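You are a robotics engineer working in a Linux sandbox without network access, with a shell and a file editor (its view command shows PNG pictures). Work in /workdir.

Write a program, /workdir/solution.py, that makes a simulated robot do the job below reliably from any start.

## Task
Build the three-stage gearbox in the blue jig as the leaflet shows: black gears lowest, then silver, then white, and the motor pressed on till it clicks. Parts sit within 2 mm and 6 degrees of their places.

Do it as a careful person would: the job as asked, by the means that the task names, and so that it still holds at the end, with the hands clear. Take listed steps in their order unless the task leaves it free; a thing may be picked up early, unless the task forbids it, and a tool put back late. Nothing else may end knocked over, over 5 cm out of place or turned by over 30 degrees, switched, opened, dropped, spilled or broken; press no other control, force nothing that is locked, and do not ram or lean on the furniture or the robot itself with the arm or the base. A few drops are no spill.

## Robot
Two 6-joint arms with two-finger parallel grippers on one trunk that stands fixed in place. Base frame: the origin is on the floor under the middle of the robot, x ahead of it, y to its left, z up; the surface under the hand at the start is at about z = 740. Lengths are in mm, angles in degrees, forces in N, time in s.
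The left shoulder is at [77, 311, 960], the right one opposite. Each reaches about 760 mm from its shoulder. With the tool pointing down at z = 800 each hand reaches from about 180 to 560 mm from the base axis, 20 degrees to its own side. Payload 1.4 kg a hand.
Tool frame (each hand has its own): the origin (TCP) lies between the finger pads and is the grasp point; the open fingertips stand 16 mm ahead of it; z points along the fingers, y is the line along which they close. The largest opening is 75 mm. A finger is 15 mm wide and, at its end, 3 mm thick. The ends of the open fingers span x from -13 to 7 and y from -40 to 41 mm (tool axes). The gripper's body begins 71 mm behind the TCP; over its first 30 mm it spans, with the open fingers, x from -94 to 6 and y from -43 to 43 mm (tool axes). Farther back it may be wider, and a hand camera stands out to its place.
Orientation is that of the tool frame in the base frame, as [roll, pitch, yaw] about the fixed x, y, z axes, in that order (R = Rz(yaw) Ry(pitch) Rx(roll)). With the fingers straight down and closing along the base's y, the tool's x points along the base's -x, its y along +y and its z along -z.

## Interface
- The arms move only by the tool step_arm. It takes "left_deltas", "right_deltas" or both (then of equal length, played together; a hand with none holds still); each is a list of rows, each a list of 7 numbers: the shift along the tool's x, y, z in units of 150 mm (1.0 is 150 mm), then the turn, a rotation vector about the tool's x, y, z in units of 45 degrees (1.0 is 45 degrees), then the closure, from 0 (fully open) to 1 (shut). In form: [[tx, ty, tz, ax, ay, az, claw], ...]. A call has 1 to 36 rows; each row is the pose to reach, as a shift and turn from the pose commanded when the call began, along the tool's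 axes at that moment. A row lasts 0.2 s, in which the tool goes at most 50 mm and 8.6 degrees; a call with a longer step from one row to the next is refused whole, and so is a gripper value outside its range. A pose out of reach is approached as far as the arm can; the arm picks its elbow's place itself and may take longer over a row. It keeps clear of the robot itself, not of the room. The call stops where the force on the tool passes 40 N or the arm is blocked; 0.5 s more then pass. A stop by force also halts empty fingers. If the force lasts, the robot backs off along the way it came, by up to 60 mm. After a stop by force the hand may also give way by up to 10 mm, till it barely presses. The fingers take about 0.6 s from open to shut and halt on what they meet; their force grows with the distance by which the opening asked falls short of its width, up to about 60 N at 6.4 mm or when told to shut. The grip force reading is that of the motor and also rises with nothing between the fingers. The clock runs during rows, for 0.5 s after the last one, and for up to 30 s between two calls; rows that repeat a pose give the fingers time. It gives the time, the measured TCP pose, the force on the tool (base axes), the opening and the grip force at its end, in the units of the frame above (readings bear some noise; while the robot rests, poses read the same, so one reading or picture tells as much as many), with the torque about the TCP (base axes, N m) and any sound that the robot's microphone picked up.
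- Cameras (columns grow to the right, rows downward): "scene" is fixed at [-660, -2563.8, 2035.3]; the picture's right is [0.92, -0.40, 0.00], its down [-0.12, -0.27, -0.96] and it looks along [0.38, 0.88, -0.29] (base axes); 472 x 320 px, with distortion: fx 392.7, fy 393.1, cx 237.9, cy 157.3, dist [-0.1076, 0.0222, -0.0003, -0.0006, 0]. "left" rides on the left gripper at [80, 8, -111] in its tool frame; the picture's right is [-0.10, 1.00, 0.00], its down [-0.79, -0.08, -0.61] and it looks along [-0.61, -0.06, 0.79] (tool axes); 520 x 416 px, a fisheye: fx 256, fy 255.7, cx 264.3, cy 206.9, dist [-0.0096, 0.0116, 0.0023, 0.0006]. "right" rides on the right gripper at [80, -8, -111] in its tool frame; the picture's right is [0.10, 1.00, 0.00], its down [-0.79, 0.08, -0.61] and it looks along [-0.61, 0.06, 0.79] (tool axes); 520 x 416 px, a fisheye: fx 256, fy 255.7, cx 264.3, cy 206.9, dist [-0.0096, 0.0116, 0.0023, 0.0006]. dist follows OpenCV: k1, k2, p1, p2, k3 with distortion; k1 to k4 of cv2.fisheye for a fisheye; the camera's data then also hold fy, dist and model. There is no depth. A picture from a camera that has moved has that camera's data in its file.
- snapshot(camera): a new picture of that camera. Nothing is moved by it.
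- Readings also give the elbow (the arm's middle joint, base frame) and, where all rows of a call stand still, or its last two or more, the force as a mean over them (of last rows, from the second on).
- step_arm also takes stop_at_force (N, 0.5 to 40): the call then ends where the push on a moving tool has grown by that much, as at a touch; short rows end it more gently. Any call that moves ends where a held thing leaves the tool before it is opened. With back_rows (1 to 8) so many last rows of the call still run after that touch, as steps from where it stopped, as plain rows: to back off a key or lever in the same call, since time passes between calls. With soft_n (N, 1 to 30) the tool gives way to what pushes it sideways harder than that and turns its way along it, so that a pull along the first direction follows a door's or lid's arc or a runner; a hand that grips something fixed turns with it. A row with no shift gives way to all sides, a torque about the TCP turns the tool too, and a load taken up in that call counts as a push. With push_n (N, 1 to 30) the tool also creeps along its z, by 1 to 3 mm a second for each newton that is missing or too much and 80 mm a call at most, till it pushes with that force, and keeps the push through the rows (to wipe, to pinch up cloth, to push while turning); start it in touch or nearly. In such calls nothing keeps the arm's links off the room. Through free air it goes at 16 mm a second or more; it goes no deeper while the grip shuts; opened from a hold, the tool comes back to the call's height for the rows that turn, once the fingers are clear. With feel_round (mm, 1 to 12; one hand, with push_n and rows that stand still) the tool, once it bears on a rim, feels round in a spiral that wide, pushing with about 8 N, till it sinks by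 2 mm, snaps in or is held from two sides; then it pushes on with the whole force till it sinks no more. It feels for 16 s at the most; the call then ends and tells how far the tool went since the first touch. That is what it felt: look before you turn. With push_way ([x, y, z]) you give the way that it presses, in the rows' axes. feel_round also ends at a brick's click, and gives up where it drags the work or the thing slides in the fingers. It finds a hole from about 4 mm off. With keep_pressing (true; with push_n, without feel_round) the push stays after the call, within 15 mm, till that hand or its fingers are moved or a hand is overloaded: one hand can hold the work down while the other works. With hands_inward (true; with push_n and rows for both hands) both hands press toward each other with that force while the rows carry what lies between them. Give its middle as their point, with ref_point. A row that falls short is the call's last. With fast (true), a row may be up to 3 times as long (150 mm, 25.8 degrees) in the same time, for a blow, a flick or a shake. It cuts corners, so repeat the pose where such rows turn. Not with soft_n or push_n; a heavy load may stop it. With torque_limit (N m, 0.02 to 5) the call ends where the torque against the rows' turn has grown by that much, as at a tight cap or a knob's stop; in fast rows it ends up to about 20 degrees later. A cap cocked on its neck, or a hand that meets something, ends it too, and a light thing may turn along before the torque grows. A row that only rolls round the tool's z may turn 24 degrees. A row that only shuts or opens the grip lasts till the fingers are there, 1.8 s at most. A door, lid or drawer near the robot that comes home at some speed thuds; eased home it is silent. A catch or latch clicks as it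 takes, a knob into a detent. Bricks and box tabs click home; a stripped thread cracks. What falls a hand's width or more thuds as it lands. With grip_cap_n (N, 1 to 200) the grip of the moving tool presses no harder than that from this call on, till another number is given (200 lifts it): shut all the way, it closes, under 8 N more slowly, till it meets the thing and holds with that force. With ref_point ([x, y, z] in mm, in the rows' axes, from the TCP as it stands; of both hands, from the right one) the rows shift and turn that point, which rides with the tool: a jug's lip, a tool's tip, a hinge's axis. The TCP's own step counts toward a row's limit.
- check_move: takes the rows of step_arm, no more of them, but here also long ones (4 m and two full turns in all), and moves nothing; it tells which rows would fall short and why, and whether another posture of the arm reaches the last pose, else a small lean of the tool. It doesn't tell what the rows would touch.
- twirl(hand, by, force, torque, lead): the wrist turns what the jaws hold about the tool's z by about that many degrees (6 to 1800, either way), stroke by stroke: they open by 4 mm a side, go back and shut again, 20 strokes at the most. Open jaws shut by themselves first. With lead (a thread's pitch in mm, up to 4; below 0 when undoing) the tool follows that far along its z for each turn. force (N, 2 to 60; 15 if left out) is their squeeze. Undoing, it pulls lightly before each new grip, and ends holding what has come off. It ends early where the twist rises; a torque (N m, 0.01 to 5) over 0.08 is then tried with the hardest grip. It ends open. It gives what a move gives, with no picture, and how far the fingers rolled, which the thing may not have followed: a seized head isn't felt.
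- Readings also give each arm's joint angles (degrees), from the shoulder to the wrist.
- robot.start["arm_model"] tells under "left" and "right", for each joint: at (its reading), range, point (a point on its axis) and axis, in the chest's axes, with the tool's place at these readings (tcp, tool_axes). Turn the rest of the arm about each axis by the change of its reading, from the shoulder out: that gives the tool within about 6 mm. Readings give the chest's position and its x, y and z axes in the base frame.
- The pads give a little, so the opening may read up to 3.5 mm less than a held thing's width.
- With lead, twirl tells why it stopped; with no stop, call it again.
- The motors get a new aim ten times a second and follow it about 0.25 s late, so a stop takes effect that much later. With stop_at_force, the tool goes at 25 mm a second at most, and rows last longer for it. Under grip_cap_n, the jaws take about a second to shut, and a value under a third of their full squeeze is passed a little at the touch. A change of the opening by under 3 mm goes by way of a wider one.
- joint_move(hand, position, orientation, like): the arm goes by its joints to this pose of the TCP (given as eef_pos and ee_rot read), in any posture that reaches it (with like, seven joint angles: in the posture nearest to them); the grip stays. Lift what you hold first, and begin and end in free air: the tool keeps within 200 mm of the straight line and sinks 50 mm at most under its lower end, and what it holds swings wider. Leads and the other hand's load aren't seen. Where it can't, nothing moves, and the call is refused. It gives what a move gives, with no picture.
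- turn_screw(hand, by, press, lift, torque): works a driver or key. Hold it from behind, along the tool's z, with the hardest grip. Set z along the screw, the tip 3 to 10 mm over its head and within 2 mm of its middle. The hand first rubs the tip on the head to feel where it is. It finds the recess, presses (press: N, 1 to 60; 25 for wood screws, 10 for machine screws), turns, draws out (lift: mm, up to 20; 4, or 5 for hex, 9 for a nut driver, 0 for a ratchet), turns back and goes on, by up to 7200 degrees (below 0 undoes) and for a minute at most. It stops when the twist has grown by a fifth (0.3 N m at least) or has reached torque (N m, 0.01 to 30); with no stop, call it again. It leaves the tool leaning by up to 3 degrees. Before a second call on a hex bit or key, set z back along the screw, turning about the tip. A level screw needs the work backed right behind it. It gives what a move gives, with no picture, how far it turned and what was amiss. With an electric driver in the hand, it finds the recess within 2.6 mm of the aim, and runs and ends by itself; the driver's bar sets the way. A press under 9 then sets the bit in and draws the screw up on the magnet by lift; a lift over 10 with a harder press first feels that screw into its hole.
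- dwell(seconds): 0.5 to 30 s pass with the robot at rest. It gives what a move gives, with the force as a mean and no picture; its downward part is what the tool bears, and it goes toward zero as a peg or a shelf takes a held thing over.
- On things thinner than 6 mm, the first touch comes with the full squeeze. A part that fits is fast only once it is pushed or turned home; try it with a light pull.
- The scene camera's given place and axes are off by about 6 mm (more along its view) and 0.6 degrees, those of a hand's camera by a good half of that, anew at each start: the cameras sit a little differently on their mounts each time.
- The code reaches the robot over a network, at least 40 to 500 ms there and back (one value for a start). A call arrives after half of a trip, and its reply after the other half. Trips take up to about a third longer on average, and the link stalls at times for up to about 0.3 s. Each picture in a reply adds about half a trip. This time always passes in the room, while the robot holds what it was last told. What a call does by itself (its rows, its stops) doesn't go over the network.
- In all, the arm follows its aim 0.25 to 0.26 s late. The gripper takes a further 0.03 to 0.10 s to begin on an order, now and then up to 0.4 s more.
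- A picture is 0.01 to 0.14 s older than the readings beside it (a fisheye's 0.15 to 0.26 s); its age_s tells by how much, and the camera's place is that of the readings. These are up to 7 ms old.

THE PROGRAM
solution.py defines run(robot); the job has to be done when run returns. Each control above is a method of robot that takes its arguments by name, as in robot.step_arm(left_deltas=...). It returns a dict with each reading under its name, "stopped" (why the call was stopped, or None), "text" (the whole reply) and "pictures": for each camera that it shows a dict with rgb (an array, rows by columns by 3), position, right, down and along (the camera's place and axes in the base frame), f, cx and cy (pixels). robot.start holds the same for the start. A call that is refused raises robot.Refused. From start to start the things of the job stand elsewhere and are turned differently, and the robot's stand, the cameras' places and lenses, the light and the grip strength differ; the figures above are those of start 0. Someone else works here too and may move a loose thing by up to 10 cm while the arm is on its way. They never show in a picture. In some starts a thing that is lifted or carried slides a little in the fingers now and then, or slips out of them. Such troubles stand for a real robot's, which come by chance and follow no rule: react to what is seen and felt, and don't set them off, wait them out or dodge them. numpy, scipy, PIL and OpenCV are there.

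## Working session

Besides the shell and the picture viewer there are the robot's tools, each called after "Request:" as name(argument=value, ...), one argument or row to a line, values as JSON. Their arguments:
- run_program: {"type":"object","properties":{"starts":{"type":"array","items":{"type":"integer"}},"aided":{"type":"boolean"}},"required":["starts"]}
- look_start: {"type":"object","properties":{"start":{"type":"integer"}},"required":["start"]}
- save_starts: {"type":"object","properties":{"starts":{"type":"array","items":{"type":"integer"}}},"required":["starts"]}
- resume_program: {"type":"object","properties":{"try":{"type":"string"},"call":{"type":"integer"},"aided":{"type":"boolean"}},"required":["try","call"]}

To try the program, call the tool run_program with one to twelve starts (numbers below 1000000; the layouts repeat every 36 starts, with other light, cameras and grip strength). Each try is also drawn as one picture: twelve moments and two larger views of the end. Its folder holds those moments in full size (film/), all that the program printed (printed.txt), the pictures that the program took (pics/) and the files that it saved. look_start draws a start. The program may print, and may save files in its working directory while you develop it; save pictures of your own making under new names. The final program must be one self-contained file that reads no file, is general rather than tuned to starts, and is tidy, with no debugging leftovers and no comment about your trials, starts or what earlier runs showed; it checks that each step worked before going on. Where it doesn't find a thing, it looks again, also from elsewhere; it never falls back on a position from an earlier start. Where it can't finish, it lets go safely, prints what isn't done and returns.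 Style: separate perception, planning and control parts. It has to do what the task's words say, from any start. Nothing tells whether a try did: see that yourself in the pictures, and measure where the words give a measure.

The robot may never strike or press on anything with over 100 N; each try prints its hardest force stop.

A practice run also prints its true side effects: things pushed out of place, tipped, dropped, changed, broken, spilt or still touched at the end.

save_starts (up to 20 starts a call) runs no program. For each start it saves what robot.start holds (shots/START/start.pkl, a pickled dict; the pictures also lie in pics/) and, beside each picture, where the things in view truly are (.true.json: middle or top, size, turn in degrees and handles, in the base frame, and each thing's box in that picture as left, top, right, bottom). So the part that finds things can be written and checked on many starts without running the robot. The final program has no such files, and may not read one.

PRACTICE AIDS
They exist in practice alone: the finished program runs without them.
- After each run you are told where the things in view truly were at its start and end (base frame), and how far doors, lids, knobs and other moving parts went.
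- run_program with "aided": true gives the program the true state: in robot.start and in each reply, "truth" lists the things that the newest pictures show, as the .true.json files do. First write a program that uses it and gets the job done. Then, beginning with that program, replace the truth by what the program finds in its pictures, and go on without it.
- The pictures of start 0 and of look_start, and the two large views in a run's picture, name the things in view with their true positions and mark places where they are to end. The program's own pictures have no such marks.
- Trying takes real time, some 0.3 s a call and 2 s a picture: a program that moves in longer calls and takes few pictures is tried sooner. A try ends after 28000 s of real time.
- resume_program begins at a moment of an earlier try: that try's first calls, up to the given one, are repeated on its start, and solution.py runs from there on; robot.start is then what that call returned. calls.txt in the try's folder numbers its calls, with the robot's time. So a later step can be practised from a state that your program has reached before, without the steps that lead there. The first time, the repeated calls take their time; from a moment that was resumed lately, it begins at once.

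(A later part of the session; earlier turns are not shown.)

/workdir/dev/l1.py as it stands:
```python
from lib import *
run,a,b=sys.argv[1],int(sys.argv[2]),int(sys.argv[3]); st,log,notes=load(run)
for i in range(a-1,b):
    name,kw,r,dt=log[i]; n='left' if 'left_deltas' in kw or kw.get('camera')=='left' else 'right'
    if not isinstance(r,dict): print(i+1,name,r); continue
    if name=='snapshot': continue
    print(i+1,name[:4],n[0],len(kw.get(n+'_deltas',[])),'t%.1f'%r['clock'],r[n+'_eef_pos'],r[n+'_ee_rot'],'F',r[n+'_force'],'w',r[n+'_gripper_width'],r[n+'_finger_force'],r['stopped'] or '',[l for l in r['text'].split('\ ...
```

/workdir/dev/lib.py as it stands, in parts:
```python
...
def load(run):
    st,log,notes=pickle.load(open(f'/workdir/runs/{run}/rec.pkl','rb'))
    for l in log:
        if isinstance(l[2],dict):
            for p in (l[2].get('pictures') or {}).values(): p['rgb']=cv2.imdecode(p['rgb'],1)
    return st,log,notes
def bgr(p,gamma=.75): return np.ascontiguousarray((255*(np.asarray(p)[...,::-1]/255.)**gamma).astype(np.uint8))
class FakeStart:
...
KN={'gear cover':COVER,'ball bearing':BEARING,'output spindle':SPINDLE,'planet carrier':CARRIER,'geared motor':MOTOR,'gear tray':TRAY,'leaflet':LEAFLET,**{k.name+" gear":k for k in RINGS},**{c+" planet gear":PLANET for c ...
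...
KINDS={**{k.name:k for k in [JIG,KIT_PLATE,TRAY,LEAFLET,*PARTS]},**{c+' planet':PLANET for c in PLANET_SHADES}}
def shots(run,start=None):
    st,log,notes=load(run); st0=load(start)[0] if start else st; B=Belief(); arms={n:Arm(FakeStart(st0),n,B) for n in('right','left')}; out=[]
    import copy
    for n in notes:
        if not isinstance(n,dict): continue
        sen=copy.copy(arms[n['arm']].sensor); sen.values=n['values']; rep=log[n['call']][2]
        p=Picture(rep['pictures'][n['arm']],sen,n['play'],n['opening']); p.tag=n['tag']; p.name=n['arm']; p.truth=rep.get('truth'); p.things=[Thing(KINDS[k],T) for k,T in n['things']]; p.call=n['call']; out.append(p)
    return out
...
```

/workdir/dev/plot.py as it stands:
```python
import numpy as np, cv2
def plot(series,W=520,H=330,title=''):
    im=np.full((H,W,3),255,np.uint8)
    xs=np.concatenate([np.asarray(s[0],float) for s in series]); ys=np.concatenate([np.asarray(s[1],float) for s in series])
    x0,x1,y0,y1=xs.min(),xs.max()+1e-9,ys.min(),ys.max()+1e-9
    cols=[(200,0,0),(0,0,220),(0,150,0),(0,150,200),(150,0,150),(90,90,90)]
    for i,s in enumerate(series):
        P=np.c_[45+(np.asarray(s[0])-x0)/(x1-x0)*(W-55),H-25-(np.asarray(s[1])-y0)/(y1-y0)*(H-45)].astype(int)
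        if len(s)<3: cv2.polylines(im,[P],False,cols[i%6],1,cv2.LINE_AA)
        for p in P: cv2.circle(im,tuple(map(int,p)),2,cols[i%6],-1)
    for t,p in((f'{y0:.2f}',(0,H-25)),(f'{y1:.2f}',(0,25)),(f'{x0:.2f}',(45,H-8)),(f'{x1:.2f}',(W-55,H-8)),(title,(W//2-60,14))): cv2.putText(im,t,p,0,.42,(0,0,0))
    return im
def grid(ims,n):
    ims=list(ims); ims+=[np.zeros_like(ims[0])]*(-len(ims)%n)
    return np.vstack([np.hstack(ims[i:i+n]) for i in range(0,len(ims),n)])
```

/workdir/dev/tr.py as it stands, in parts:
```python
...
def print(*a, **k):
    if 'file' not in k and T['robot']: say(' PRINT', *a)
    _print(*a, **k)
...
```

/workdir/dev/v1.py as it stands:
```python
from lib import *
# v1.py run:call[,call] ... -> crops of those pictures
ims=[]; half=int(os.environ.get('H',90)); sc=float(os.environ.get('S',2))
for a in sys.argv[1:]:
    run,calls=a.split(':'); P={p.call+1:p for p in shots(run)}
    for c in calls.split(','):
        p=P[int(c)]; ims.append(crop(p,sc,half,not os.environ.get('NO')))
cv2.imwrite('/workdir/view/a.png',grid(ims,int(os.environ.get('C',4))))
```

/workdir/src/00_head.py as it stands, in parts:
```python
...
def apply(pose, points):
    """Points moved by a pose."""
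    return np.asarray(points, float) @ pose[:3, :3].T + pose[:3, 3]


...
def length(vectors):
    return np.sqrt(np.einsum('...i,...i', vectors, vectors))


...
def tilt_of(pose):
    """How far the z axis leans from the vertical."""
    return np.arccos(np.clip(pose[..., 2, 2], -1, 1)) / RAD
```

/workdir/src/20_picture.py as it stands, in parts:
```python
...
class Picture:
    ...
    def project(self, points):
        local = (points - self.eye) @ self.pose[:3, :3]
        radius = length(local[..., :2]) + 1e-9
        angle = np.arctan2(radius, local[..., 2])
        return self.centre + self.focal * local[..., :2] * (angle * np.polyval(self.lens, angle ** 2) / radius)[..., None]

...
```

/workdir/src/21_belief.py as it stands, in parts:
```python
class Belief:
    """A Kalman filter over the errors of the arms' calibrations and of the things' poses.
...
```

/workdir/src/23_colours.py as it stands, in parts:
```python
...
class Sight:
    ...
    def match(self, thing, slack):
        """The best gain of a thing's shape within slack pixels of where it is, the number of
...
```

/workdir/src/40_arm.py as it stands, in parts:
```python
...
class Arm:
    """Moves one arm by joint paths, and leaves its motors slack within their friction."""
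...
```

```bash
cd /workdir/dev; python3 l1.py 025_start1 1185 1225 | cut -c1-200; python3 - <<'E'
from lib import *
import collections,re
c=collections.Counter()
for run in sorted(os.listdir('../runs')):
    if not run[:3] in('021','022','023','024','025'): continue
    try: st,log,notes=pickle.load(open(f'/workdir/runs/{run}/rec.pkl','rb'))
    except Exception as e: continue
    for i,l in enumerate(log):
        if isinstance(l[2],dict):
            for line in l[2]['text'].split('\n'):
                if not re.match(r'(clock|left_|right_|chest|head pan|stops so)',line): c[re.sub(r'[-\d.]+','#',line)[:150]]+=1
for k,v in c.most_common(40): print(v,k)
E
ls ../runs/025_start1 ../runs/021_start3; cat ../runs/021_start3/printed.txt | tail -30 | cut -c1-250
```

```text
1185 step r 3 t2029.7 [422.2, -148.0, 902.8] [179.2, 33.4, -153.0] F [0.7, -0.1, -2.1] w 37.1 52.9  []
1186 step r 7 t2031.7 [420.3, -147.8, 893.3] [179.0, 32.0, -153.1] F [0.2, -0.7, -0.8] w 37.1 53.1  []
1187 step r 8 t2034.0 [421.4, -147.1, 892.1] [179.3, 32.6, -153.1] F [3.6, 1.3, 1.8] w 37.1 52.7  []
1188 step r 6 t2035.9 [420.2, -148.2, 889.8] [179.1, 32.3, -153.3] F [-3.0, -1.1, 7.6] w 37.1 53.3  []
1189 step r 2 t2036.9 [421.8, -148.4, 891.7] [179.2, 32.6, -153.3] F [-3.4, -0.8, -1.3] w 37.1 52.8  []
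1190 step r 6 t2038.8 [420.1, -148.6, 888.5] [179.1, 32.1, -153.3] F [-4.7, -0.7, 12.1] w 37.1 53.0  []
1191 step r 2 t2040.0 [421.8, -148.7, 891.8] [179.3, 32.6, -153.2] F [0.6, 1.6, 0.4] w 37.1 53.0  []
1192 step r 6 t2041.8 [417.6, -149.2, 884.8] [179.0, 31.3, -153.1] F [-5.2, 0.6, 20.8] w 37.1 52.8  []
1193 step r 3 t2043.1 [421.7, -148.7, 891.0] [179.2, 32.5, -153.0] F [-3.1, 0.3, -0.2] w 37.1 52.3  []
1194 step r 8 t2045.4 [413.7, -149.8, 878.5] [178.7, 30.0, -153.0] F [-5.4, -0.7, 26.3] w 37.2 52.7  []
1195 step r 4 t2046.9 [421.4, -147.9, 890.6] [179.2, 32.3, -152.9] F [0.8, 2.0, 2.4] w 37.2 52.6  []
1196 step r 9 t2049.8 [419.4, -147.7, 888.6] [179.1, 31.7, -152.8] F [-0.3, -0.1, 6.0] w 37.2 53.1 stopped in row 9 (right hand): the arm was blocked; the commanded pose is now the measured one []
1197 step r 2 t2050.9 [420.6, -146.9, 889.9] [179.1, 32.1, -152.8] F [-1.3, 0.3, 5.0] w 37.2 52.6  []
1198 step r 9 t2053.4 [414.7, -150.3, 904.6] [178.7, 29.1, -153.0] F [1.6, 1.2, -2.8] w 37.2 52.5  []
1199 step r 7 t2055.5 [414.8, -149.6, 913.1] [179.5, 30.8, -153.2] F [1.8, 0.4, -1.8] w 37.2 52.4  []
1201 step r 8 t2058.4 [416.3, -148.6, 899.1] [179.6, 31.9, -153.1] F [2.1, 0.4, -1.7] w 37.2 52.2  []
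1202 step r 7 t2060.5 [418.5, -147.8, 899.7] [179.5, 32.4, -153.4] F [-0.2, 0.1, -1.5] w 37.2 52.1  []
1203 step r 3 t2061.8 [419.8, -147.5, 900.4] [179.7, 32.8, -152.9] F [2.5, 0.5, -2.1] w 37.2 52.8  []
1204 step r 3 t2063.1 [419.6, -147.3, 900.3] [179.4, 32.8, -153.6] F [0.8, 0.5, -2.7] w 37.2 52.4  []
1206 step r 3 t2065.0 [420.5, -147.5, 900.7] [179.7, 32.9, -152.7] F [0.8, 0.6, -2.9] w 37.2 52.7  []
1207 step r 3 t2066.3 [421.0, -148.4, 900.7] [179.7, 33.0, -152.9] F [-0.5, 0.7, -3.2] w 37.2 52.8  []
1208 step r 3 t2067.6 [420.3, -147.0, 900.8] [179.2, 33.1, -152.9] F [-0.1, -0.4, -3.1] w 37.2 52.8  []
1209 step r 3 t2068.8 [420.7, -147.0, 901.0] [179.5, 33.1, -152.8] F [0.1, -0.1, -2.9] w 37.2 53.2  []
1210 step r 7 t2071.0 [419.2, -147.4, 891.7] [179.3, 31.7, -152.8] F [1.7, -0.2, -2.4] w 37.2 52.6  []
1211 step r 8 t2073.2 [419.9, -146.9, 891.4] [179.4, 32.2, -152.9] F [4.5, 1.2, 2.0] w 37.2 52.7  []
1212 step r 6 t2075.1 [418.4, -146.3, 889.0] [179.2, 31.8, -152.9] F [-4.1, -2.2, 8.6] w 37.2 52.7  []
1213 step r 2 t2076.2 [419.6, -146.1, 891.1] [179.3, 32.2, -152.8] F [1.6, 0.2, 0.4] w 37.2 52.5  []
1214 step r 6 t2078.1 [418.0, -146.9, 888.2] [179.2, 31.7, -152.9] F [-2.8, -1.4, 11.8] w 37.2 52.9  []
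1215 step r 2 t2079.2 [420.0, -146.6, 891.1] [179.3, 32.1, -152.9] F [1.8, 0.4, 0.8] w 37.2 52.6  []
1216 step r 6 t2081.0 [415.8, -147.4, 884.9] [178.9, 30.9, -153.0] F [-2.6, -1.3, 21.1] w 37.2 52.1  []
1217 step r 3 t2082.3 [420.0, -147.7, 891.0] [179.3, 32.1, -153.0] F [3.1, 0.7, 1.5] w 37.2 52.6  []
1218 step r 8 t2084.5 [412.1, -149.0, 878.2] [178.7, 29.7, -153.2] F [-4.7, -1.9, 27.4] w 37.2 52.4  []
1219 step r 4 t2086.0 [419.6, -146.5, 890.6] [179.1, 31.9, -153.0] F [-3.2, -0.8, 1.1] w 37.2 52.7  []
1220 step r 9 t2088.5 [410.9, -149.0, 876.7] [178.5, 29.3, -153.1] F [-0.6, 0.9, 36.0] w 37.2 52.5  []
1221 step r 5 t2090.2 [419.4, -146.6, 890.6] [179.1, 31.9, -153.0] F [0.4, -0.5, 1.6] w 37.2 52.9  []
1222 step r 2 t2091.5 [419.5, -146.6, 890.8] [179.1, 31.9, -153.0] F [2.4, 0.7, 0.4] w 46.4 0.0  []
1223 step r 12 t2094.6 [420.3, -147.2, 959.1] [179.1, 31.7, -153.0] F [0.6, -0.1, -0.2] w 46.4 0.1  []
1225 step r 20 t2099.9 [197.9, -598.6, 980.0] [-179.5, -0.3, 114.9] F [0.2, 0.9, -1.0] w 46.4 0.0  []
3667 right joints allow a turn about the tool's z of: [#, #]
1621 taken
1456 left joints allow a turn about the tool's z of: [#, #]
9 left hand out of reach, approached as far as the arm can: row # (row #: the arm would meet the robot's body; short by # mm and # degrees)
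3 stopped in row # (right hand): the arm was blocked; the commanded pose is now the measured one
2 stopped in row # (left hand): the held thing left the tool; the commanded pose is now the measured one
2 heard: snap
2 stopped in row # (left hand): the arm was blocked; the commanded pose is now the measured one
1 heard: thud
1 stopped in row # (right hand): the held thing left the tool; the commanded pose is now the measured one
../runs/021_start3:
calls.txt
checks.pkl
film
film.png
pics
printed.txt
rec.pkl
solution.py

../runs/025_start1:
calls.txt
checks.pkl
film
film.png
pics
printed.txt
rec.pkl
solution.py
trace.txt
   down 
    truth [527.0, 1.0, 844.0] [833.0, 854.0] -90.0 0 est [526.89   1.81 833.47] -89.7 0.3
   left jig 0.81/2 cover 0.96/3 black ring 0.68/8 silver ring 0.67/10 white ring 0.70/10
    truth [526.0, -1.0, 840.0] [829.0, 850.0] -90.0 0 est [525.92   0.55 829.13] -90.2 0.2
  CHECK 4 149
motor left cost 6.1 250 27 0
   above motor 0.67/9
   at grasp [ 0.42  0.07 -0.12 -0.14  0.18  1.  ]
   at motor 0.64/3
   grip 37.3 51.5 [-0.11 -0.67 -1.27 -0.13  0.38  1.05]
   held motor 0.72/3
    truth [350.0, 167.0, 808.0] [769.0, 846.0] 44.0 1 est [350.5  168.82 769.45] 44.0 1.4
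   in hand [-0.25 -0.18  0.16  0.29  0.43  1.08] 37.3
   over jig 0.60/16 white ring 0.64/57 motor 0.38/32
   hover jig 0.95/5 white ring 0.73/10 motor 0.79/9
   e [ 7.1  -4.51  4.87 -1.33 -1.57  0.45]
   down [ 7.21 -4.02 -3.14 -0.9  -1.44  0.03] [ 9.2 -7.1  1. ] [ 0.24 -1.89  1.08 -3.82 -0.75 -0.47] None None
   down [ 6.65 -3.44 -2.65 -0.52 -1.01 -0.15] [10.1 -6.8  3.9] [ 0.29 -1.29  0.58 -3.48 -0.77 -0.26] None None
   down 
CHECK m 182
Traceback (most recent call last):
  File "solution.py", line 1089, in run
    try: _run(r)
         ~~~~^^^
  File "solution.py", line 1051, in run
    print('   press', n, a.error(goal(0), pt()), np.array(a.reply[a.name + '_force']), a.command - a.q, a.reply['text'].split('head pan')[1][:400])
                                                                                                        ~~~~~~~~~~~~~~~~~~~~~~~~~~~~~~~~~^^^
IndexError: list index out of range

calls 183 pics 44 real 500 cpu 8
```

```bash
cd /workdir/dev; python3 - <<'E'
from lib import *
for run in sorted(os.listdir('../runs')):
    if not run[:3] in('021','022','023','024','025'): continue
    try: st,log,notes=pickle.load(open(f'/workdir/runs/{run}/rec.pkl','rb'))
    except Exception as e: continue
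    for i,l in enumerate(log):
        if isinstance(l[2],dict) and 'heard' in l[2]['text']:
            print(run,i+1,[x for x in l[2]['text'].split('\n') if 'heard' in x], [k for k in l[2] if not k.startswith(('left','right'))], l[2].get('heard'))
E
grep -n "== STEP\|PRINT\|SEAT" ../runs/025_start3/trace.txt | cut -c1-200
```

```text
025_start1 1187 ['heard: snap'] ['stopped', 'text', 'clock', 'chest position', 'chest axes', 'head pan, tilt', 'heard', 'truth', 'pictures'] snap
025_start3 720 ['heard: snap'] ['stopped', 'text', 'clock', 'chest position', 'chest axes', 'heard', 'truth', 'pictures'] snap
025_start3 844 ['heard: thud'] ['stopped', 'text', 'clock', 'chest position', 'chest axes', 'heard', 'stops so far', 'stopped in row 13 (right hand)', 'truth', 'pictures'] thud
3:  49 == STEP 1 cover clock 101 cpu 16 []
40: 100    SEAT cover 0.77/0 [-0.1   0.02 -0.02 -0.08  0.27 -0.12] [527.4   1.1 761.9] yaw 90.0 tilt 0.3 TRUE ge [525.0, 0.0] z762 yaw -91 tilt 0
41: 100 == STEP 2 bearing clock 117 cpu 22 []
73: 145    SEAT bearing 0.59/2 [ 0.08  0.38 -1.97 -2.74  0.14  0.01] [527.3   0.9 790.7] yaw 90.0 tilt 0.5 TRUE ba [525.0, 0.0] z791 yaw -68 tilt 0
74: 145 == STEP 3 spindle clock 276 cpu 24 []
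98: 173    SEAT spindle 0.79/0 [ 0.07  0.01 -0.23  0.17  0.16 -0.01] [526.8   1.  752.5] yaw -0.2 tilt 0.6 TRUE ou [525.0, -1.0] z753 yaw 154 tilt 0
99: 173 == STEP 4 black planet clock 282 cpu 26 []
124: 192    SEAT planet 0.66/3 [-0.37  0.1   0.58 -3.48 -3.02  0.02] [542.6   0.9 803.1] yaw -0.4 tilt 0.8 TRUE bl [541.0, 1.0] z804 yaw -68 tilt 0
125: 192 == STEP 5 black planet clock 372 cpu 28 []
160: 235    SEAT planet 0.59/1 [-0.42 -0.01 -0.53 -1.06  0.57  0.1 ] [518.6  15.4 803.4] yaw 119.3 tilt 1.0 TRUE bl [517.0, 14.0] z804 yaw 11 tilt 0
161: 235 == STEP 6 black planet clock 437 cpu 31 []
205: 279    SEAT planet 0.40/12 [ 0.02  0.45  9.07  2.07  1.76 -0.14] [518.3 -12.3 803.6] yaw -120.0 tilt 1.0 TRUE bl [540.0, 0.0] z804 yaw -72 tilt 0
206: 279 == STEP 7 black ring clock 505 cpu 33 []
238: 302    SEAT black ring 0.62/0 [-0.07 -0.11  0.12 -0.31  0.12  0.  ] [525.8   1.1 795.8] yaw 90.2 tilt 1.0 TRUE bl [525.0, 0.0] z796 yaw -90 tilt 0
239: 302 == STEP 8 carrier clock 548 cpu 36 []
270: 334    SEAT carrier 0.71/3 [-0.01 -0.52 -0.28 -2.73  0.12  0.03] [526.5   3.3 804.5] yaw -0.5 tilt 0.3 TRUE pl [525.0, 1.0] z804 yaw 145 tilt 1
271: 334 == STEP 9 silver planet clock 555 cpu 39 []
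309: 367    SEAT planet 0.70/3 [-0.41 -0.3   1.38 -2.08  1.38 -0.06] [542.9   1.1 818.7] yaw -3.5 tilt 0.5 TRUE si [543.0, 0.0] z819 yaw 158 tilt 0
310: 367 == STEP 10 silver planet clock 674 cpu 41 []
335: 387    SEAT planet 0.63/6 [-0.81  0.06  1.36 -1.05  1.26  0.07] [519.7  16.3 818.6] yaw 116.5 tilt 0.5 TRUE si [519.0, 16.0] z819 yaw -139 tilt 0
336: 387 == STEP 11 silver planet clock 711 cpu 43 []
374: 424    SEAT planet 0.59/5 [-0.28  0.11  1.42 -2.05 -6.14 -0.11] [518.  -11.4 818.6] yaw -122.9 tilt 0.7 TRUE si [518.0, -11.0] z819 yaw -27 tilt 0
375: 424 == STEP 12 silver ring clock 774 cpu 46 []
426: 504  PRINT silver ring: it does not go in
453: 540    SEAT silver ring 0.70/4 [-0.72 -0.72  0.93 -0.14 -0.49 -0.06] [526.6   1.5 814.3] yaw 89.6 tilt 1.0 TRUE si [526.0, 1.0] z814 yaw -90 tilt 0
454: 540 == STEP 13 carrier clock 957 cpu 50 []
485: 566    SEAT carrier 0.64/2 [-0.08  0.4   0.48  0.84 -1.1  -0.09] [526.7   1.9 819.7] yaw -3.1 tilt 0.2 TRUE pl [525.0, 0.0] z819 yaw 27 tilt 1
486: 566 == STEP 14 white planet clock 964 cpu 52 []
512: 591    SEAT planet 0.63/11 [-1.24  0.8  -0.34 -0.05 -1.26  0.1 ] [543.1   0.8 834.1] yaw -3.0 tilt 0.5 TRUE wh [540.0, 0.0] z834 yaw 5 tilt 1
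513: 591 == STEP 15 white planet clock 1059 cpu 54 []
558: 639    SEAT planet 0.76/3 [-0.54  0.44  1.08  2.34  1.39  0.13] [520.   15.1 834. ] yaw 113.8 tilt 0.6 TRUE wh [520.0, 14.0] z834 yaw -118 tilt 1
559: 639 == STEP 16 white planet clock 1140 cpu 57 []
585: 661    SEAT planet 0.61/6 [-0.86  0.32 -0.5   0.82  2.32 -0.12] [516.9 -12.5 833.8] yaw -126.2 tilt 0.7 TRUE wh [515.0, -14.0] z833 yaw 91 tilt 1
586: 661 == STEP 17 white ring clock 1180 cpu 59 []
619: 696    SEAT white ring 0.70/2 [-0.46 -0.44  0.52  0.29 -0.77 -0.04] [527.    2.2 829.4] yaw 89.3 tilt 0.8 TRUE wh [526.0, 1.0] z829 yaw -90 tilt 0
620: 696 == STEP 18 motor clock 1239 cpu 61 []
649: 725  PRINT motor: stopped in row 9 (left hand): the arm was blocked; the commanded pose is now the measured one
670: 748  PRINT motor: stopped in row 8 (left hand): the arm was blocked; the commanded pose is now the measured one
682: 766  PRINT motor: it is not under the hand
690: 775  PRINT motor: it is not under the hand
720: 807  PRINT motor: stopped in row 9 (right hand): the arm was blocked; the commanded pose is now the measured one
742: 823  PRINT motor: stopped in row 9 (right hand): the arm was blocked; the commanded pose is now the measured one
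761: 844  PRINT motor: stopped in row 13 (right hand): the held thing left the tool; the commanded pose is now the measured one
766: 877  PRINT motor: no grasp reaches the motor
769: 881  PRINT motor: no grasp reaches the motor
772: 885  PRINT motor: no grasp reaches the motor
773: 885  PRINT 6, in run
794: 885  PRINT calls 885 pics 159 real 2841 cpu 92
```

```bash
cd /workdir; sed -n '161,205p' runs/025_start3/trace.txt | cut -c1-200; cd dev; H=50 S=4 C=4 python3 v1.py 025_start3:$(grep -E "see (insert|hover|check_seat) planet|SEAT planet" ../runs/025_start3/trace.txt | awk '$1>235 && $1<=279{print $1}' | uniq | paste -sd,)
```

```text
 235 == STEP 6 black planet clock 437 cpu 31 []
 235   plan planet -0.80 [ 519.7 -183.6  744. ] yaw 0.0 tilt 0.0 right pitch 22 cost 2.8 
 237      see inspect planet 0.60/0  [ 517.7 -183.4  744. ] yaw -0.0 tilt 0.0 TRUE bl [518.0, -185.0] z744 yaw -43 tilt 0
 237   plan planet -0.89 [ 517.7 -183.4  744. ] yaw -0.0 tilt 0.0 right pitch 22 cost 1.8 
 238      settle 1.21 in 0 [ 0.85  0.78 -0.17  0.18 -0.32  0.09] [ 0.85  0.78 -0.17  0.18 -0.32  0.09]
 239      see pick planet 0.67/3  [ 518.  -183.5  744. ] yaw -0.0 tilt 0.0 TRUE bl [518.0, -185.0] z744 yaw -43 tilt 0
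 240      settle 0.18 in 1 [ 1.33  0.6   0.12  0.18 -0.31  0.04] [-0.14  0.13 -0.2  -0.09 -0.02  0.46]
 241     dip 10.1 -> 11.2  lack 0.10
 242     grip 8.5 -> 13.4 52N [ 515.56 -183.93  762.84]
 245      see insert jig 0.90/25 
 245      see insert cover 0.85/2 
 245      see insert spindle 0.63/1 
 245      see insert planet 0.59/6  [515.8  -7.3 824. ] yaw -119.7 tilt 2.0 TRUE bl [515.0, -8.0] z827 yaw -22 tilt 2
 245    hover 9.5 [0. 0.] q [34. 54. 42. 60.  3.  4.]
 246      settle 0.41 in 0 [ 0.68  0.27  1.71  0.33 -0.15  0.01] [ 0.68  0.27  1.71  0.33 -0.15  0.01]
 247      see hover jig 0.88/4 
 247      see hover cover 0.83/1 
 247      see hover spindle 0.58/1 
 247      see hover planet 0.13/4 BAD [519.4 -11.7 816.2] yaw -120.5 tilt 0.8 TRUE bl [516.0, -13.0] z815 yaw -23 tilt 1
 247      see hover planet 0.58/4  [524.2  -9.1 816. ] yaw -120.4 tilt 5.3 TRUE bl [516.0, -13.0] z815 yaw -23 tilt 1
 251      settle 0.33 in 3 [ 0.7   0.79  2.61  0.25 -0.37  0.12] [ 0.53  0.29  1.26  0.35 -0.11 -0.42]
 252     dip 7.7 -> 2.4 [ 0.17  0.   -9.77  0.24  0.04 -0.42] lack 0.10
 254     press 5 [ 0.19  0.37 -9.72  0.31 -0.04 -0.39] [-4.7 -4.6  5.8] False
 255    hover 9.5 [0. 0.] q [34. 47. 59. 46.  3.  4.]
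 258      settle 0.33 in 3 [ 0.66  0.85  0.34  0.63 -0.48 -0.41] [ 0.25  0.28  0.26  0.27 -0.53  0.32]
 259      see hover jig 0.91/2 
 259      see hover cover 0.81/1 
 259      see hover spindle 0.63/3 
 259      see hover planet 0.55/3  [519.3 -12.3 816.7] yaw -120.2 tilt 2.5 TRUE bl [510.0, -17.0] z816 yaw -23 tilt 4
 262      settle 0.44 in 3 [-0.21  0.64  0.39  1.09 -1.59 -0.63] [-0.06  0.22  0.29  1.12 -1.54 -0.76]
 263     dip 8.7 -> 3.8 [ 0.01 -0.17 -9.31  1.07 -1.53 -0.78] lack 0.10
 265     press 5 [ 0.33  0.21 -8.89  1.16 -1.66 -0.77] [-3.8 -2.7  6.7] False
 266    hover 9.5 [-1.35 -0.86] q [34. 47. 58. 47.  3.  5.]
 269      settle 0.62 in 3 [ 0.89  0.88  0.72  1.62 -2.33 -0.73] [ 0.28  0.35  0.67  1.83 -2.01 -1.54]
 270      see hover jig 0.93/4 
 270      see hover cover 0.71/2 
 270      see hover spindle 0.64/4 
 270      see hover planet 0.45/8  [518.3 -13.5 816.4] yaw -119.3 tilt 2.8 TRUE bl [509.0, -19.0] z816 yaw -22 tilt 3
 274      settle 0.58 in 4 [-0.53  0.59  0.71  1.66 -1.59 -0.67] [ 0.43  0.34  0.9   1.72 -1.73 -0.72]
 275     dip 8.1 -> 8.0 [ 2.81  1.96 -4.39  1.98 -2.15 -0.7 ] lack 0.10
 277     grip 23.0 -> 23.4 0N [504.39 -20.26 822.54]
 279      see check_seat jig 0.86/1 
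 279      see check_seat cover 0.86/2 
 279      see check_seat spindle 0.64/4 
 279    SEAT planet 0.40/12 [ 0.02  0.45  9.07  2.07  1.76 -0.14] [518.3 -12.3 803.6] yaw -120.0 tilt 1.0 TRUE bl [540.0, 0.0] z804 yaw -72 tilt 0
```

View /workdir/view/a.png

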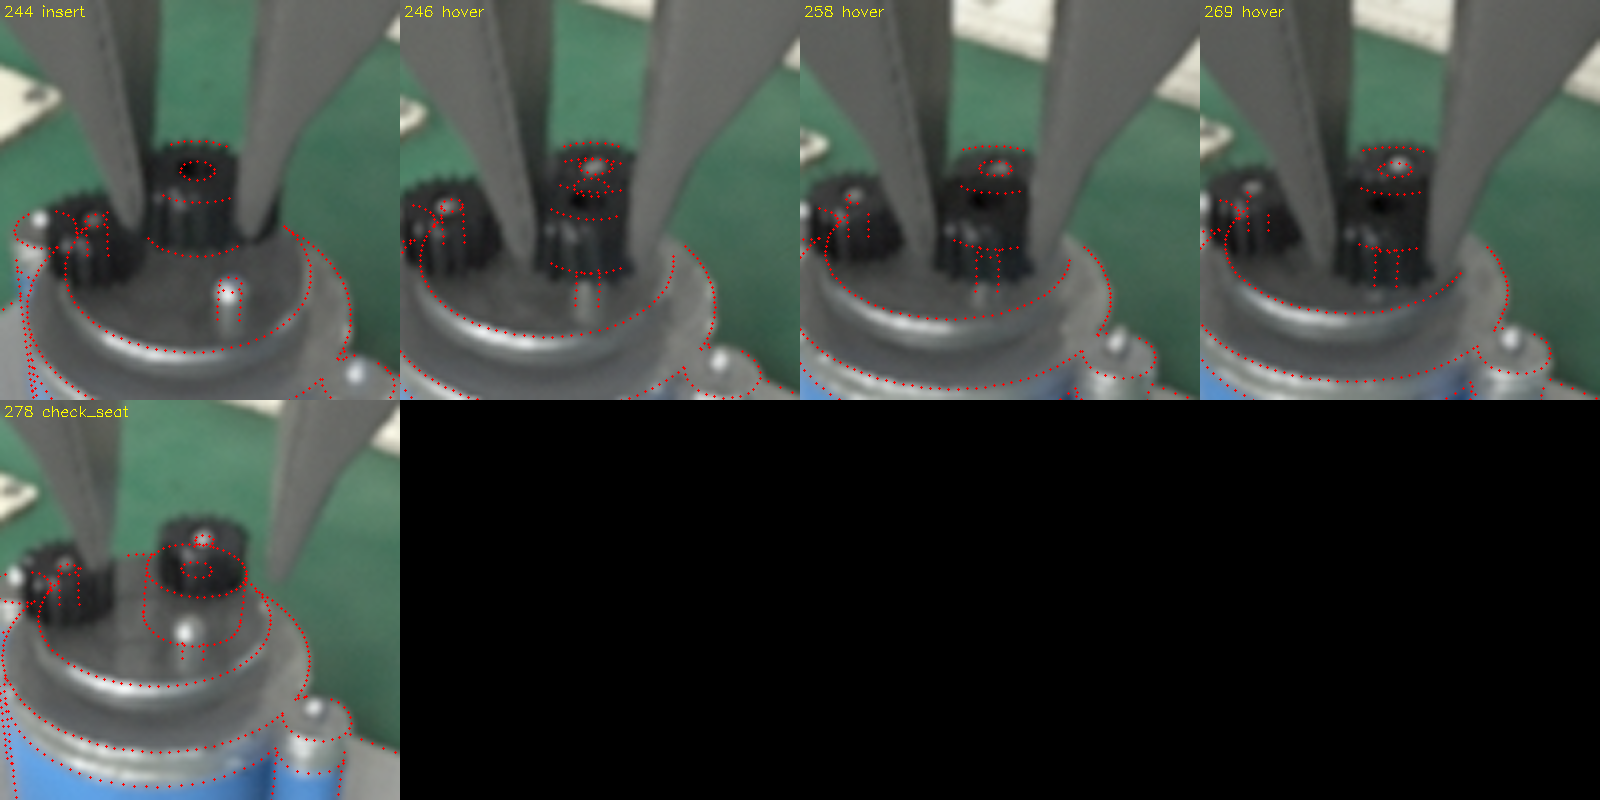

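```bash
cd /workdir/dev; cat > h1.py <<'E'
from lib import *
import collections
# held part: believed - true, relative to the jig, in ray axes
rows=collections.defaultdict(list); V=os.environ.get('V')
for run in sys.argv[1:]:
    st,log,notes=pickle.load(open(f'/workdir/runs/{run}/rec.pkl','rb'))
    import copy
    arms={n:Arm(FakeStart(load_start(run)),n,Belief()) for n in('right','left')}
    for n in notes:
        if n['tag'] not in('insert','hover'): continue
        held=[k for k in n['known'] if k[2]]
        if not held or not n['things']: continue
        name,pose=n['things'][-1]; k=KINDS[name]
        if name!=held[0][0]: continue
        rep=log[n['call']][2]; c=[u for u in rep.get('truth') or [] if KN.get(u['name']) is k]
        if not c: continue
        mid=apply(pose,k.shape.middle); u=min(c,key=lambda u:length(mid-u['centre']))
        jig=[p for nm,p in n['things'] if nm=='jig']
        if not jig: continue
        je=jig[0][:3,3]-np.r_[np.round((jig[0][:2,3]-(25,0))/50)*50+(25,0),740]
        low=apply(pose,k.shape.rims)[:,2].min()
        zt=(u['foot_top_z'][0]+u['foot_top_z'][1])/2; zb=mid[2]
        e=np.r_[mid[:2]-u['centre'][:2],zb-zt]-je
        eye=np.array(rep['pictures'][n['arm']]['position']); ray=mid-eye; ray/=length(ray); lat=np.cross(ray,(0,0,1)); lat/=length(lat); up=np.cross(lat,ray); fw=np.cross((0,0,1),lat)
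        r=[e@ray,e@lat,e@up,e@fw,e[2],tilt_of(pose)-u['tilt'],np.diff(u['foot_top_z'])[0]]
        rows[name].append(r)
        if V and V in name: print(run,n['call']+1,n['tag'],name,np.array(r),'%.2f/%.0f'%n['fits'][-1])
for k,r in rows.items():
    r=np.array(r); m=np.median(r,0); print('%-12s %3d'%(k,len(r)),'ray lat up | fw z tilt h: med',m,'mad',1.48*np.median(abs(r-m),0))
E
cat >> lib.py <<'E'
def load_start(run):
    st=pickle.load(open(f'/workdir/runs/{run}/rec.pkl','rb'))[0]; return st
E
V=planet timeout 500 python3 h1.py 025_start1 025_start3 025_start20 025_start18 024_start1 024_start20 | cut -c1-150 | tail -90
```

```text
025_start1 182 insert planet [-0.94  1.25 -0.28 -0.82  0.54  3.28 10.  ] 0.59/6
025_start1 186 hover planet [ 0.13  0.73 -0.6  -0.34 -0.51 -2.29 11.  ] 0.62/2
025_start1 204 insert planet [-3.13  1.01 -1.16 -2.87  1.7  -0.67 11.  ] 0.53/1
025_start1 209 hover planet [ 0.37  0.51 -0.65 -0.26 -0.7   3.62 10.  ] 0.57/2
025_start1 260 insert planet [-2.2   0.77 -0.46 -2.19  0.48  0.96 11.  ] 0.70/3
025_start1 263 hover planet [-2.66  1.01 -0.31 -2.57  0.75  1.28 10.  ] 0.61/4
025_start1 273 hover planet [-1.5   0.27 -0.89 -1.73 -0.23  0.67 10.  ] 0.61/1
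025_start1 352 insert planet [-2.3   0.73 -0.3  -1.72  1.55  0.81 10.  ] 0.67/2
025_start1 355 hover planet [-2.34  0.64 -0.05 -1.6   1.7  -0.67 11.  ] 0.63/3
025_start1 373 insert planet [-2.92  0.24 -0.78 -2.48  1.72  1.06 10.  ] 0.66/4
025_start1 376 hover planet [-2.48  0.82 -0.17 -1.78  1.73 -1.85 10.  ] 0.71/3
025_start1 397 insert planet [-2.33  0.76  0.05 -1.49  1.8   0.5  10.  ] 0.59/2
025_start1 400 hover planet [-2.59  0.16 -0.71 -2.27  1.45 -1.1  11.  ] 0.70/1
025_start1 1069 insert planet [-0.21 -0.14  0.08 -0.08  0.21  0.12 11.  ] 0.75/0
025_start1 1074 hover planet [-0.84  1.11 -0.95 -1.27 -0.03  0.03 10.  ] 0.69/2
025_start1 1095 insert planet [-0.57  0.34 -0.43 -0.7   0.14  0.21 10.  ] 0.67/1
025_start1 1097 hover planet [-0.31  0.2  -0.4  -0.51 -0.04 -0.01 10.  ] 0.68/1
025_start1 1122 insert planet [-1.05  0.91 -0.35 -0.95  0.55  0.21 10.  ] 0.58/2
025_start1 1127 hover planet [-0.9   0.59 -0.11 -0.69  0.58  0.06 10.  ] 0.61/2
025_start3 183 insert planet [-0.93  0.24 -0.25 -0.95  0.16  0.29 10.  ] 0.70/5
025_start3 185 hover planet [-1.08  0.71 -0.5  -1.19 -0.01  0.79 11.  ] 0.80/1
025_start3 203 insert planet [-0.43  0.47 -0.26 -0.5  -0.    1.23 10.  ] 0.70/6
025_start3 208 hover planet [-0.36  0.34 -0.36 -0.49 -0.14  0.98 11.  ] 0.67/4
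025_start3 222 hover planet [ 0.    0.14 -0.33 -0.16 -0.29  2.31 10.  ] 0.74/3
025_start3 245 insert planet [ 1.49  0.15 -2.99 -0.64 -3.28  0.05 10.  ] 0.59/6
025_start3 247 hover planet [ 6.42  0.82  4.57  7.88  0.18  4.35 11.  ] 0.58/4
025_start3 259 hover planet [ 7.78  0.58  4.48  8.98 -0.08 -1.5  11.  ] 0.55/3
025_start3 270 hover planet [ 8.3  -0.08  4.51  9.44 -0.4  -0.16 11.  ] 0.45/8
025_start3 352 insert planet [-2.62  0.66  0.21 -2.13  1.54 -0.06 10.  ] 0.75/3
025_start3 355 hover planet [-3.05  0.42 -0.61 -2.96  0.96 -0.11 10.  ] 0.68/3
025_start3 361 hover planet [-1.89  0.18 -0.1  -1.71  0.82 -0.23 10.  ] 0.64/4
025_start3 376 insert planet [-1.2   0.09 -0.41 -1.25  0.25  0.27 11.  ] 0.68/2
025_start3 381 hover planet [-1.44  0.85 -0.18 -1.34  0.54  0.3  10.  ] 0.67/4
025_start3 405 insert planet [-2.12  0.68  0.2  -1.86  1.04  0.5  10.  ] 0.64/2
025_start3 407 hover planet [-3.73  0.97  0.12 -3.37  1.58 -0.29 10.  ] 0.59/6
025_start3 416 hover planet [-3.09  0.82 -0.46 -3.02  0.79  0.25 10.  ] 0.62/6
025_start3 576 insert planet [ 0.49  0.46 -0.62  0.12 -0.78  0.38 10.  ] 0.59/2
025_start3 580 hover planet [ 0.21  0.22 -0.89 -0.25 -0.88  0.05 11.  ] 0.60/3
025_start3 604 insert planet [-2.89  0.66 -0.52 -2.79  0.92  0.01 10.  ] 0.73/7
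025_start3 608 hover planet [-3.2  -0.03 -0.22 -2.95  1.26 -1.93 11.  ] 0.72/2
025_start3 615 hover planet [-1.78 -0.24 -0.81 -1.96  0.1  -0.74 11.  ] 0.85/1
025_start3 628 hover planet [-0.84  0.64 -0.23 -0.85  0.19  0.12 11.  ] 0.75/1
025_start3 648 insert planet [-0.67  0.66 -0.71 -0.96 -0.18 -0.4  10.  ] 0.67/2
025_start3 652 hover planet [-0.13  0.56 -0.27 -0.26 -0.15 -0.81 11.  ] 0.69/2
025_start20 163 insert planet [-2.69  0.05 -0.44 -2.39  1.32 -1.62 11.  ] 0.60/4
025_start20 166 hover planet [-1.64  0.45  0.03 -1.29  1.01 -1.09 10.  ] 0.61/3
025_start20 189 insert planet [ 0.55 -0.67 -0.48  0.21 -0.7   0.52 10.  ] 0.64/2
025_start20 193 hover planet [ 0.7   0.2  -0.3   0.44 -0.62 -0.37 10.  ] 0.65/2
025_start20 214 insert planet [-0.97  0.14 -0.62 -1.15 -0.14  0.27 10.  ] 0.75/1
025_start20 218 hover planet [-1.25  0.29 -0.33 -1.28  0.22 -0.76 10.  ] 0.75/2
025_start20 284 insert planet [-0.25  0.12 -1.11 -1.02 -0.51 -1.03 10.  ] 0.67/2
025_start20 286 hover planet [ 0.31  0.27 -0.6  -0.25 -0.63 -1.74 11.  ] 0.72/1
025_start20 304 insert planet [ 0.37 -1.11 -0.01  0.25 -0.27  0.93 10.  ] 0.77/1
025_start20 306 hover planet [-0.23 -0.35 -0.57 -0.56 -0.25 -0.56 10.  ] 0.58/1
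025_start20 326 insert planet [-1.9   0.26 -0.85 -1.95  0.73 -0.37 11.  ] 0.72/1
025_start20 328 hover planet [-1.36 -0.01 -0.14 -1.08  0.84 -1.5  11.  ] 0.68/1
025_start20 335 hover planet [-1.26  0.39 -1.28 -1.8  -0.05 -0.59 10.  ] 0.65/1
025_start20 343 hover planet [-0.57  0.11 -0.39 -0.68  0.12 -0.42 10.  ] 0.67/1
025_start20 512 insert planet [-2.02 -0.88 -0.55 -1.85  0.99 -0.15 10.  ] 0.79/1
025_start20 514 hover planet [-2.12 -0.54 -0.57 -1.96  1.01 -0.7  10.  ] 0.78/1
025_start20 531 insert planet [-0.19  0.29 -0.46 -0.44 -0.24 -2.58 11.  ] 0.62/1
025_start20 535 hover planet [-0.25 -0.18 -0.54 -0.53 -0.27 -2.36 11.  ] 0.72/1
025_start18 236 insert planet [-2.77  1.08 -0.14 -2.29  1.56  0.71 10.  ] 0.76/4
025_start18 240 hover planet [-1.8   0.2  -0.03 -1.47  1.04 -1.12 10.  ] 0.72/2
025_start18 258 insert planet [-1.58  0.43 -0.29 -1.33  0.9   0.09 10.  ] 0.68/1
025_start18 260 hover planet [-1.25  0.06 -0.42 -1.2   0.55 -0.56 10.  ] 0.59/2
cover         16 ray lat up | fw z tilt h: med [-2.04  0.13 -0.89 -2.26  0.53 -0.27 40.5 ] mad [0.67 0.27 0.66 0.33 0.51 0.38 0.74]
bearing       14 ray lat up | fw z tilt h: med [-0.72  0.36 -0.9  -1.23 -0.15 -0.66  9.  ] mad [1.85 0.62 0.34 1.14 1.08 0.88 0.  ]
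spindle       12 ray lat up | fw z tilt h: med [-1.39  0.06 -0.85 -1.58  0.17 -0.76 61.5 ] mad [1.   0.4  0.48 0.97 1.14 0.98 0.74]
planet        66 ray lat up | fw z tilt h: med [-1.14  0.34 -0.4  -1.19  0.21  0.   10.  ] mad [1.43 0.44 0.31 1.02 0.83 0.93 0.  ]
black ring     6 ray lat up | fw z tilt h: med [-0.51  0.11 -0.49 -0.61 -0.06 -0.81 25.  ] mad [0.45 0.34 0.08 0.29 0.51 0.64 0.  ]
carrier       12 ray lat up | fw z tilt h: med [ 0.87  0.03 -1.39 -0.33 -1.66 -0.18 24.  ] mad [1.43 0.44 0.22 1.74 0.63 0.69 0.  ]
silver ring   29 ray lat up | fw z tilt h: med [-2.67  0.35  0.03 -1.93  2.   -0.69 22.  ] mad [0.31 0.43 0.43 0.31 0.3  0.73 1.48]
white ring     2 ray lat up | fw z tilt h: med [-1.52  0.52  0.35 -1.15  1.06  0.14 23.  ] mad [0.17 0.44 0.06 0.11 0.14 0.41 0.  ]
motor          8 ray lat up | fw z tilt h: med [-0.35  0.41  0.69 -0.07  0.76  0.35 77.  ] mad [0.14 0.66 0.3  0.23 0.36 0.37 1.48]
```

```bash
cd /workdir/dev; python3 l1.py 025_start3 240 248 | cut -c1-170; python3 - <<'E'
from lib import *
P={p.call+1:p for p in shots('025_start3')}
st,log,notes=load('025_start3')
ims=[]
c=P[245].project(apply(P[245].tool,(7,0,16))).astype(int)
for k in (239,245,247,259):
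    p=P[k]; r=log[k-1][2]; print(k,r['clock'],log[k-2][2]['clock'],r['pictures']['right'].get('age_s'),r['right_eef_pos'],r['right_gripper_width'])
    im=cv2.resize(bgr(p.rgb[c[1]-40:c[1]+40,c[0]-40:c[0]+40],.55),None,fx=5,fy=5,interpolation=cv2.INTER_CUBIC)[::-1,::-1].copy()
    for y in range(0,400,50): cv2.line(im,(0,y),(15,y),(0,255,255),1); cv2.line(im,(385,y),(400,y),(0,255,255),1)
    ims.append(im)
cv2.imwrite('../view/a.png',grid(ims,4))
E
```

```text
240 step r 3 t446.6 [519.9, -177.4, 778.2] [-179.2, 26.3, -171.0] F [-0.3, -0.1, 0.4] w 29.3 0.0  []
241 step r 7 t448.7 [515.1, -178.5, 766.7] [-179.0, 24.8, -170.9] F [-2.9, -0.8, -1.1] w 29.3 0.0  []
242 step r 2 t450.3 [515.3, -178.5, 766.8] [-178.9, 24.8, -170.9] F [-3.7, -1.6, -0.4] w 13.4 51.6  []
243 step r 8 t452.6 [515.6, -179.0, 795.6] [-178.9, 24.7, -170.9] F [1.4, 0.4, -0.5] w 13.4 51.8  []
244 step r 14 t456.2 [511.4, -0.5, 849.8] [-179.2, 23.9, -150.7] F [-10.7, -6.7, -2.9] w 13.4 51.9  []
246 step r 7 t458.8 [513.6, -5.2, 840.9] [-178.9, 25.0, -151.4] F [2.4, 3.1, -0.1] w 13.4 52.2  []
248 step r 9 t461.8 [506.2, -8.9, 839.2] [-179.2, 29.2, -151.5] F [7.9, 5.0, 0.7] w 13.4 52.0  []Traceback (most recent call last):
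  File "<stdin>", line 7, in <module>
KeyError: 'clock'
```

View /workdir/view/a.png

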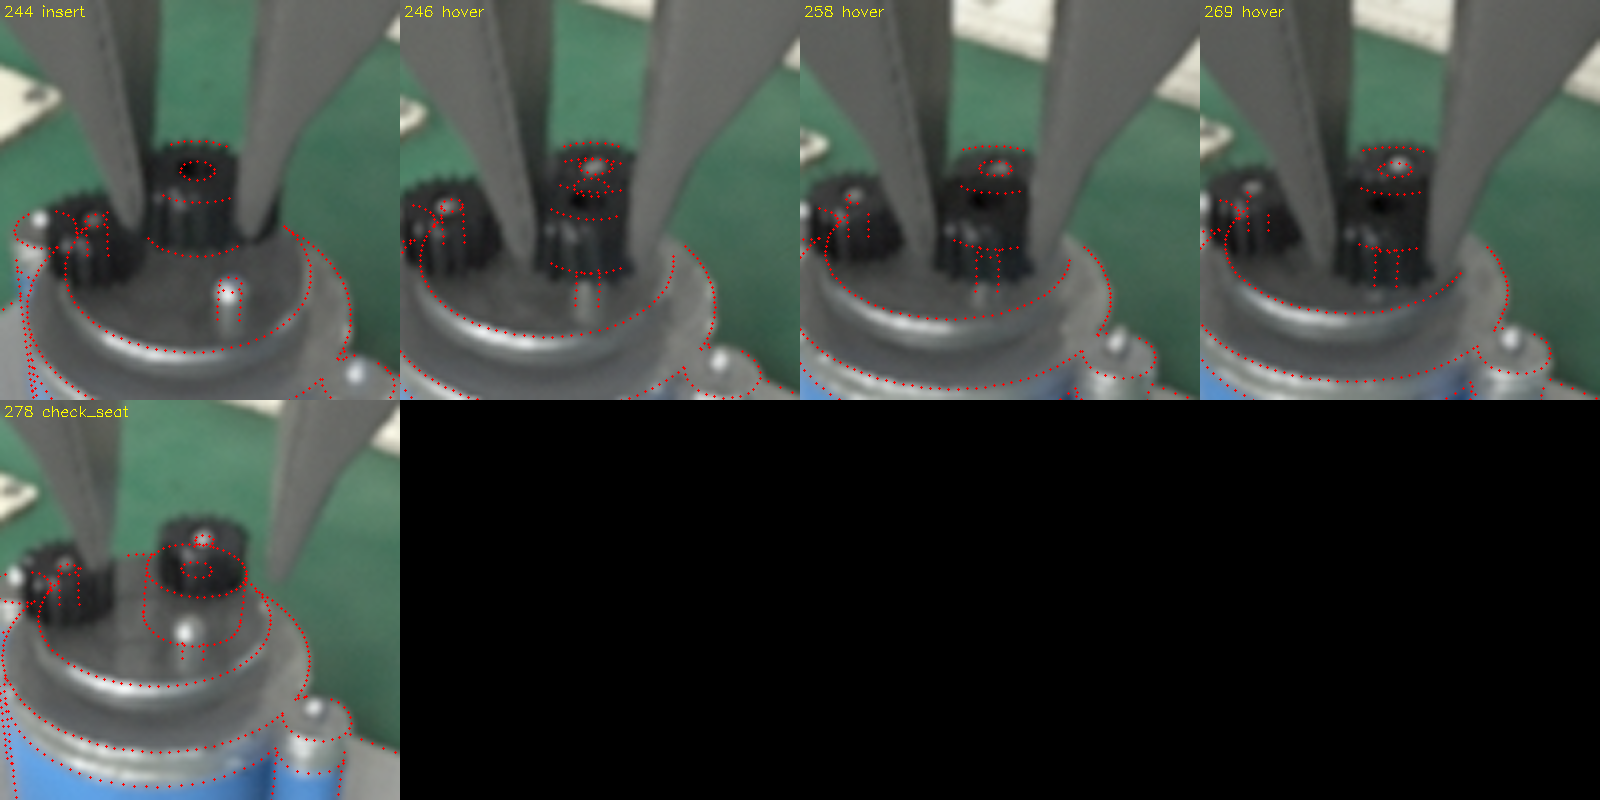

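```bash
cd /workdir/dev; python3 - <<'E'
from lib import *
P={p.call+1:p for p in shots('025_start3')}
st,log,notes=load('025_start3')
ims=[]
c=P[245].project(apply(P[245].tool,(7,0,16))).astype(int)
for k in (239,245,247,259):
    p=P[k]; r=log[k-1][2]; d=r['pictures']['right']; print(k,list(r),d.get('age_s'),d['position'],log[k-2][2]['right_eef_pos'],log[k-2][2]['right_joint angles'],p.q)
    im=cv2.resize(bgr(p.rgb[c[1]-40:c[1]+40,c[0]-40:c[0]+40],.55),None,fx=5,fy=5,interpolation=cv2.INTER_CUBIC)[::-1,::-1].copy()
    for y in range(0,400,50): cv2.line(im,(0,y),(15,y),(0,255,255),1); cv2.line(im,(385,y),(400,y),(0,255,255),1)
    ims.append(im)
cv2.imwrite('../view/a.png',grid(ims,4))
E
```

```text
239 ['stopped', 'text', 'taken', 'truth', 'pictures'] 0.203 [ 400.3 -203.7  842.6] [518.5, -177.9, 777.9] [15.7, 43.0, 0.0, 94.5, 16.9, 93.8, 5.5] [15.71 42.96 80.65 30.68  3.82  5.47]
245 ['stopped', 'text', 'taken', 'truth', 'pictures'] 0.206 [411.8 -63.3 919.7] [511.4, -0.5, 849.8] [34.0, 54.2, 0.0, 55.6, 46.3, 92.7, 4.3] [34.05 54.26 41.49 60.16  2.82  4.38]
247 ['stopped', 'text', 'taken', 'truth', 'pictures'] 0.185 [411.1 -67.2 907.3] [513.6, -5.2, 840.9] [33.6, 53.2, 0.0, 60.0, 42.1, 93.2, 4.6] [33.66 53.21 46.1  55.88  3.27  4.61]
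259 ['stopped', 'text', 'taken', 'truth', 'pictures'] 0.178 [399.5 -72.8 900.5] [505.9, -8.5, 841.9] [33.8, 46.8, 0.0, 72.3, 32.2, 93.4, 4.9] [33.83 46.82 58.46 46.    3.41  4.91]
```

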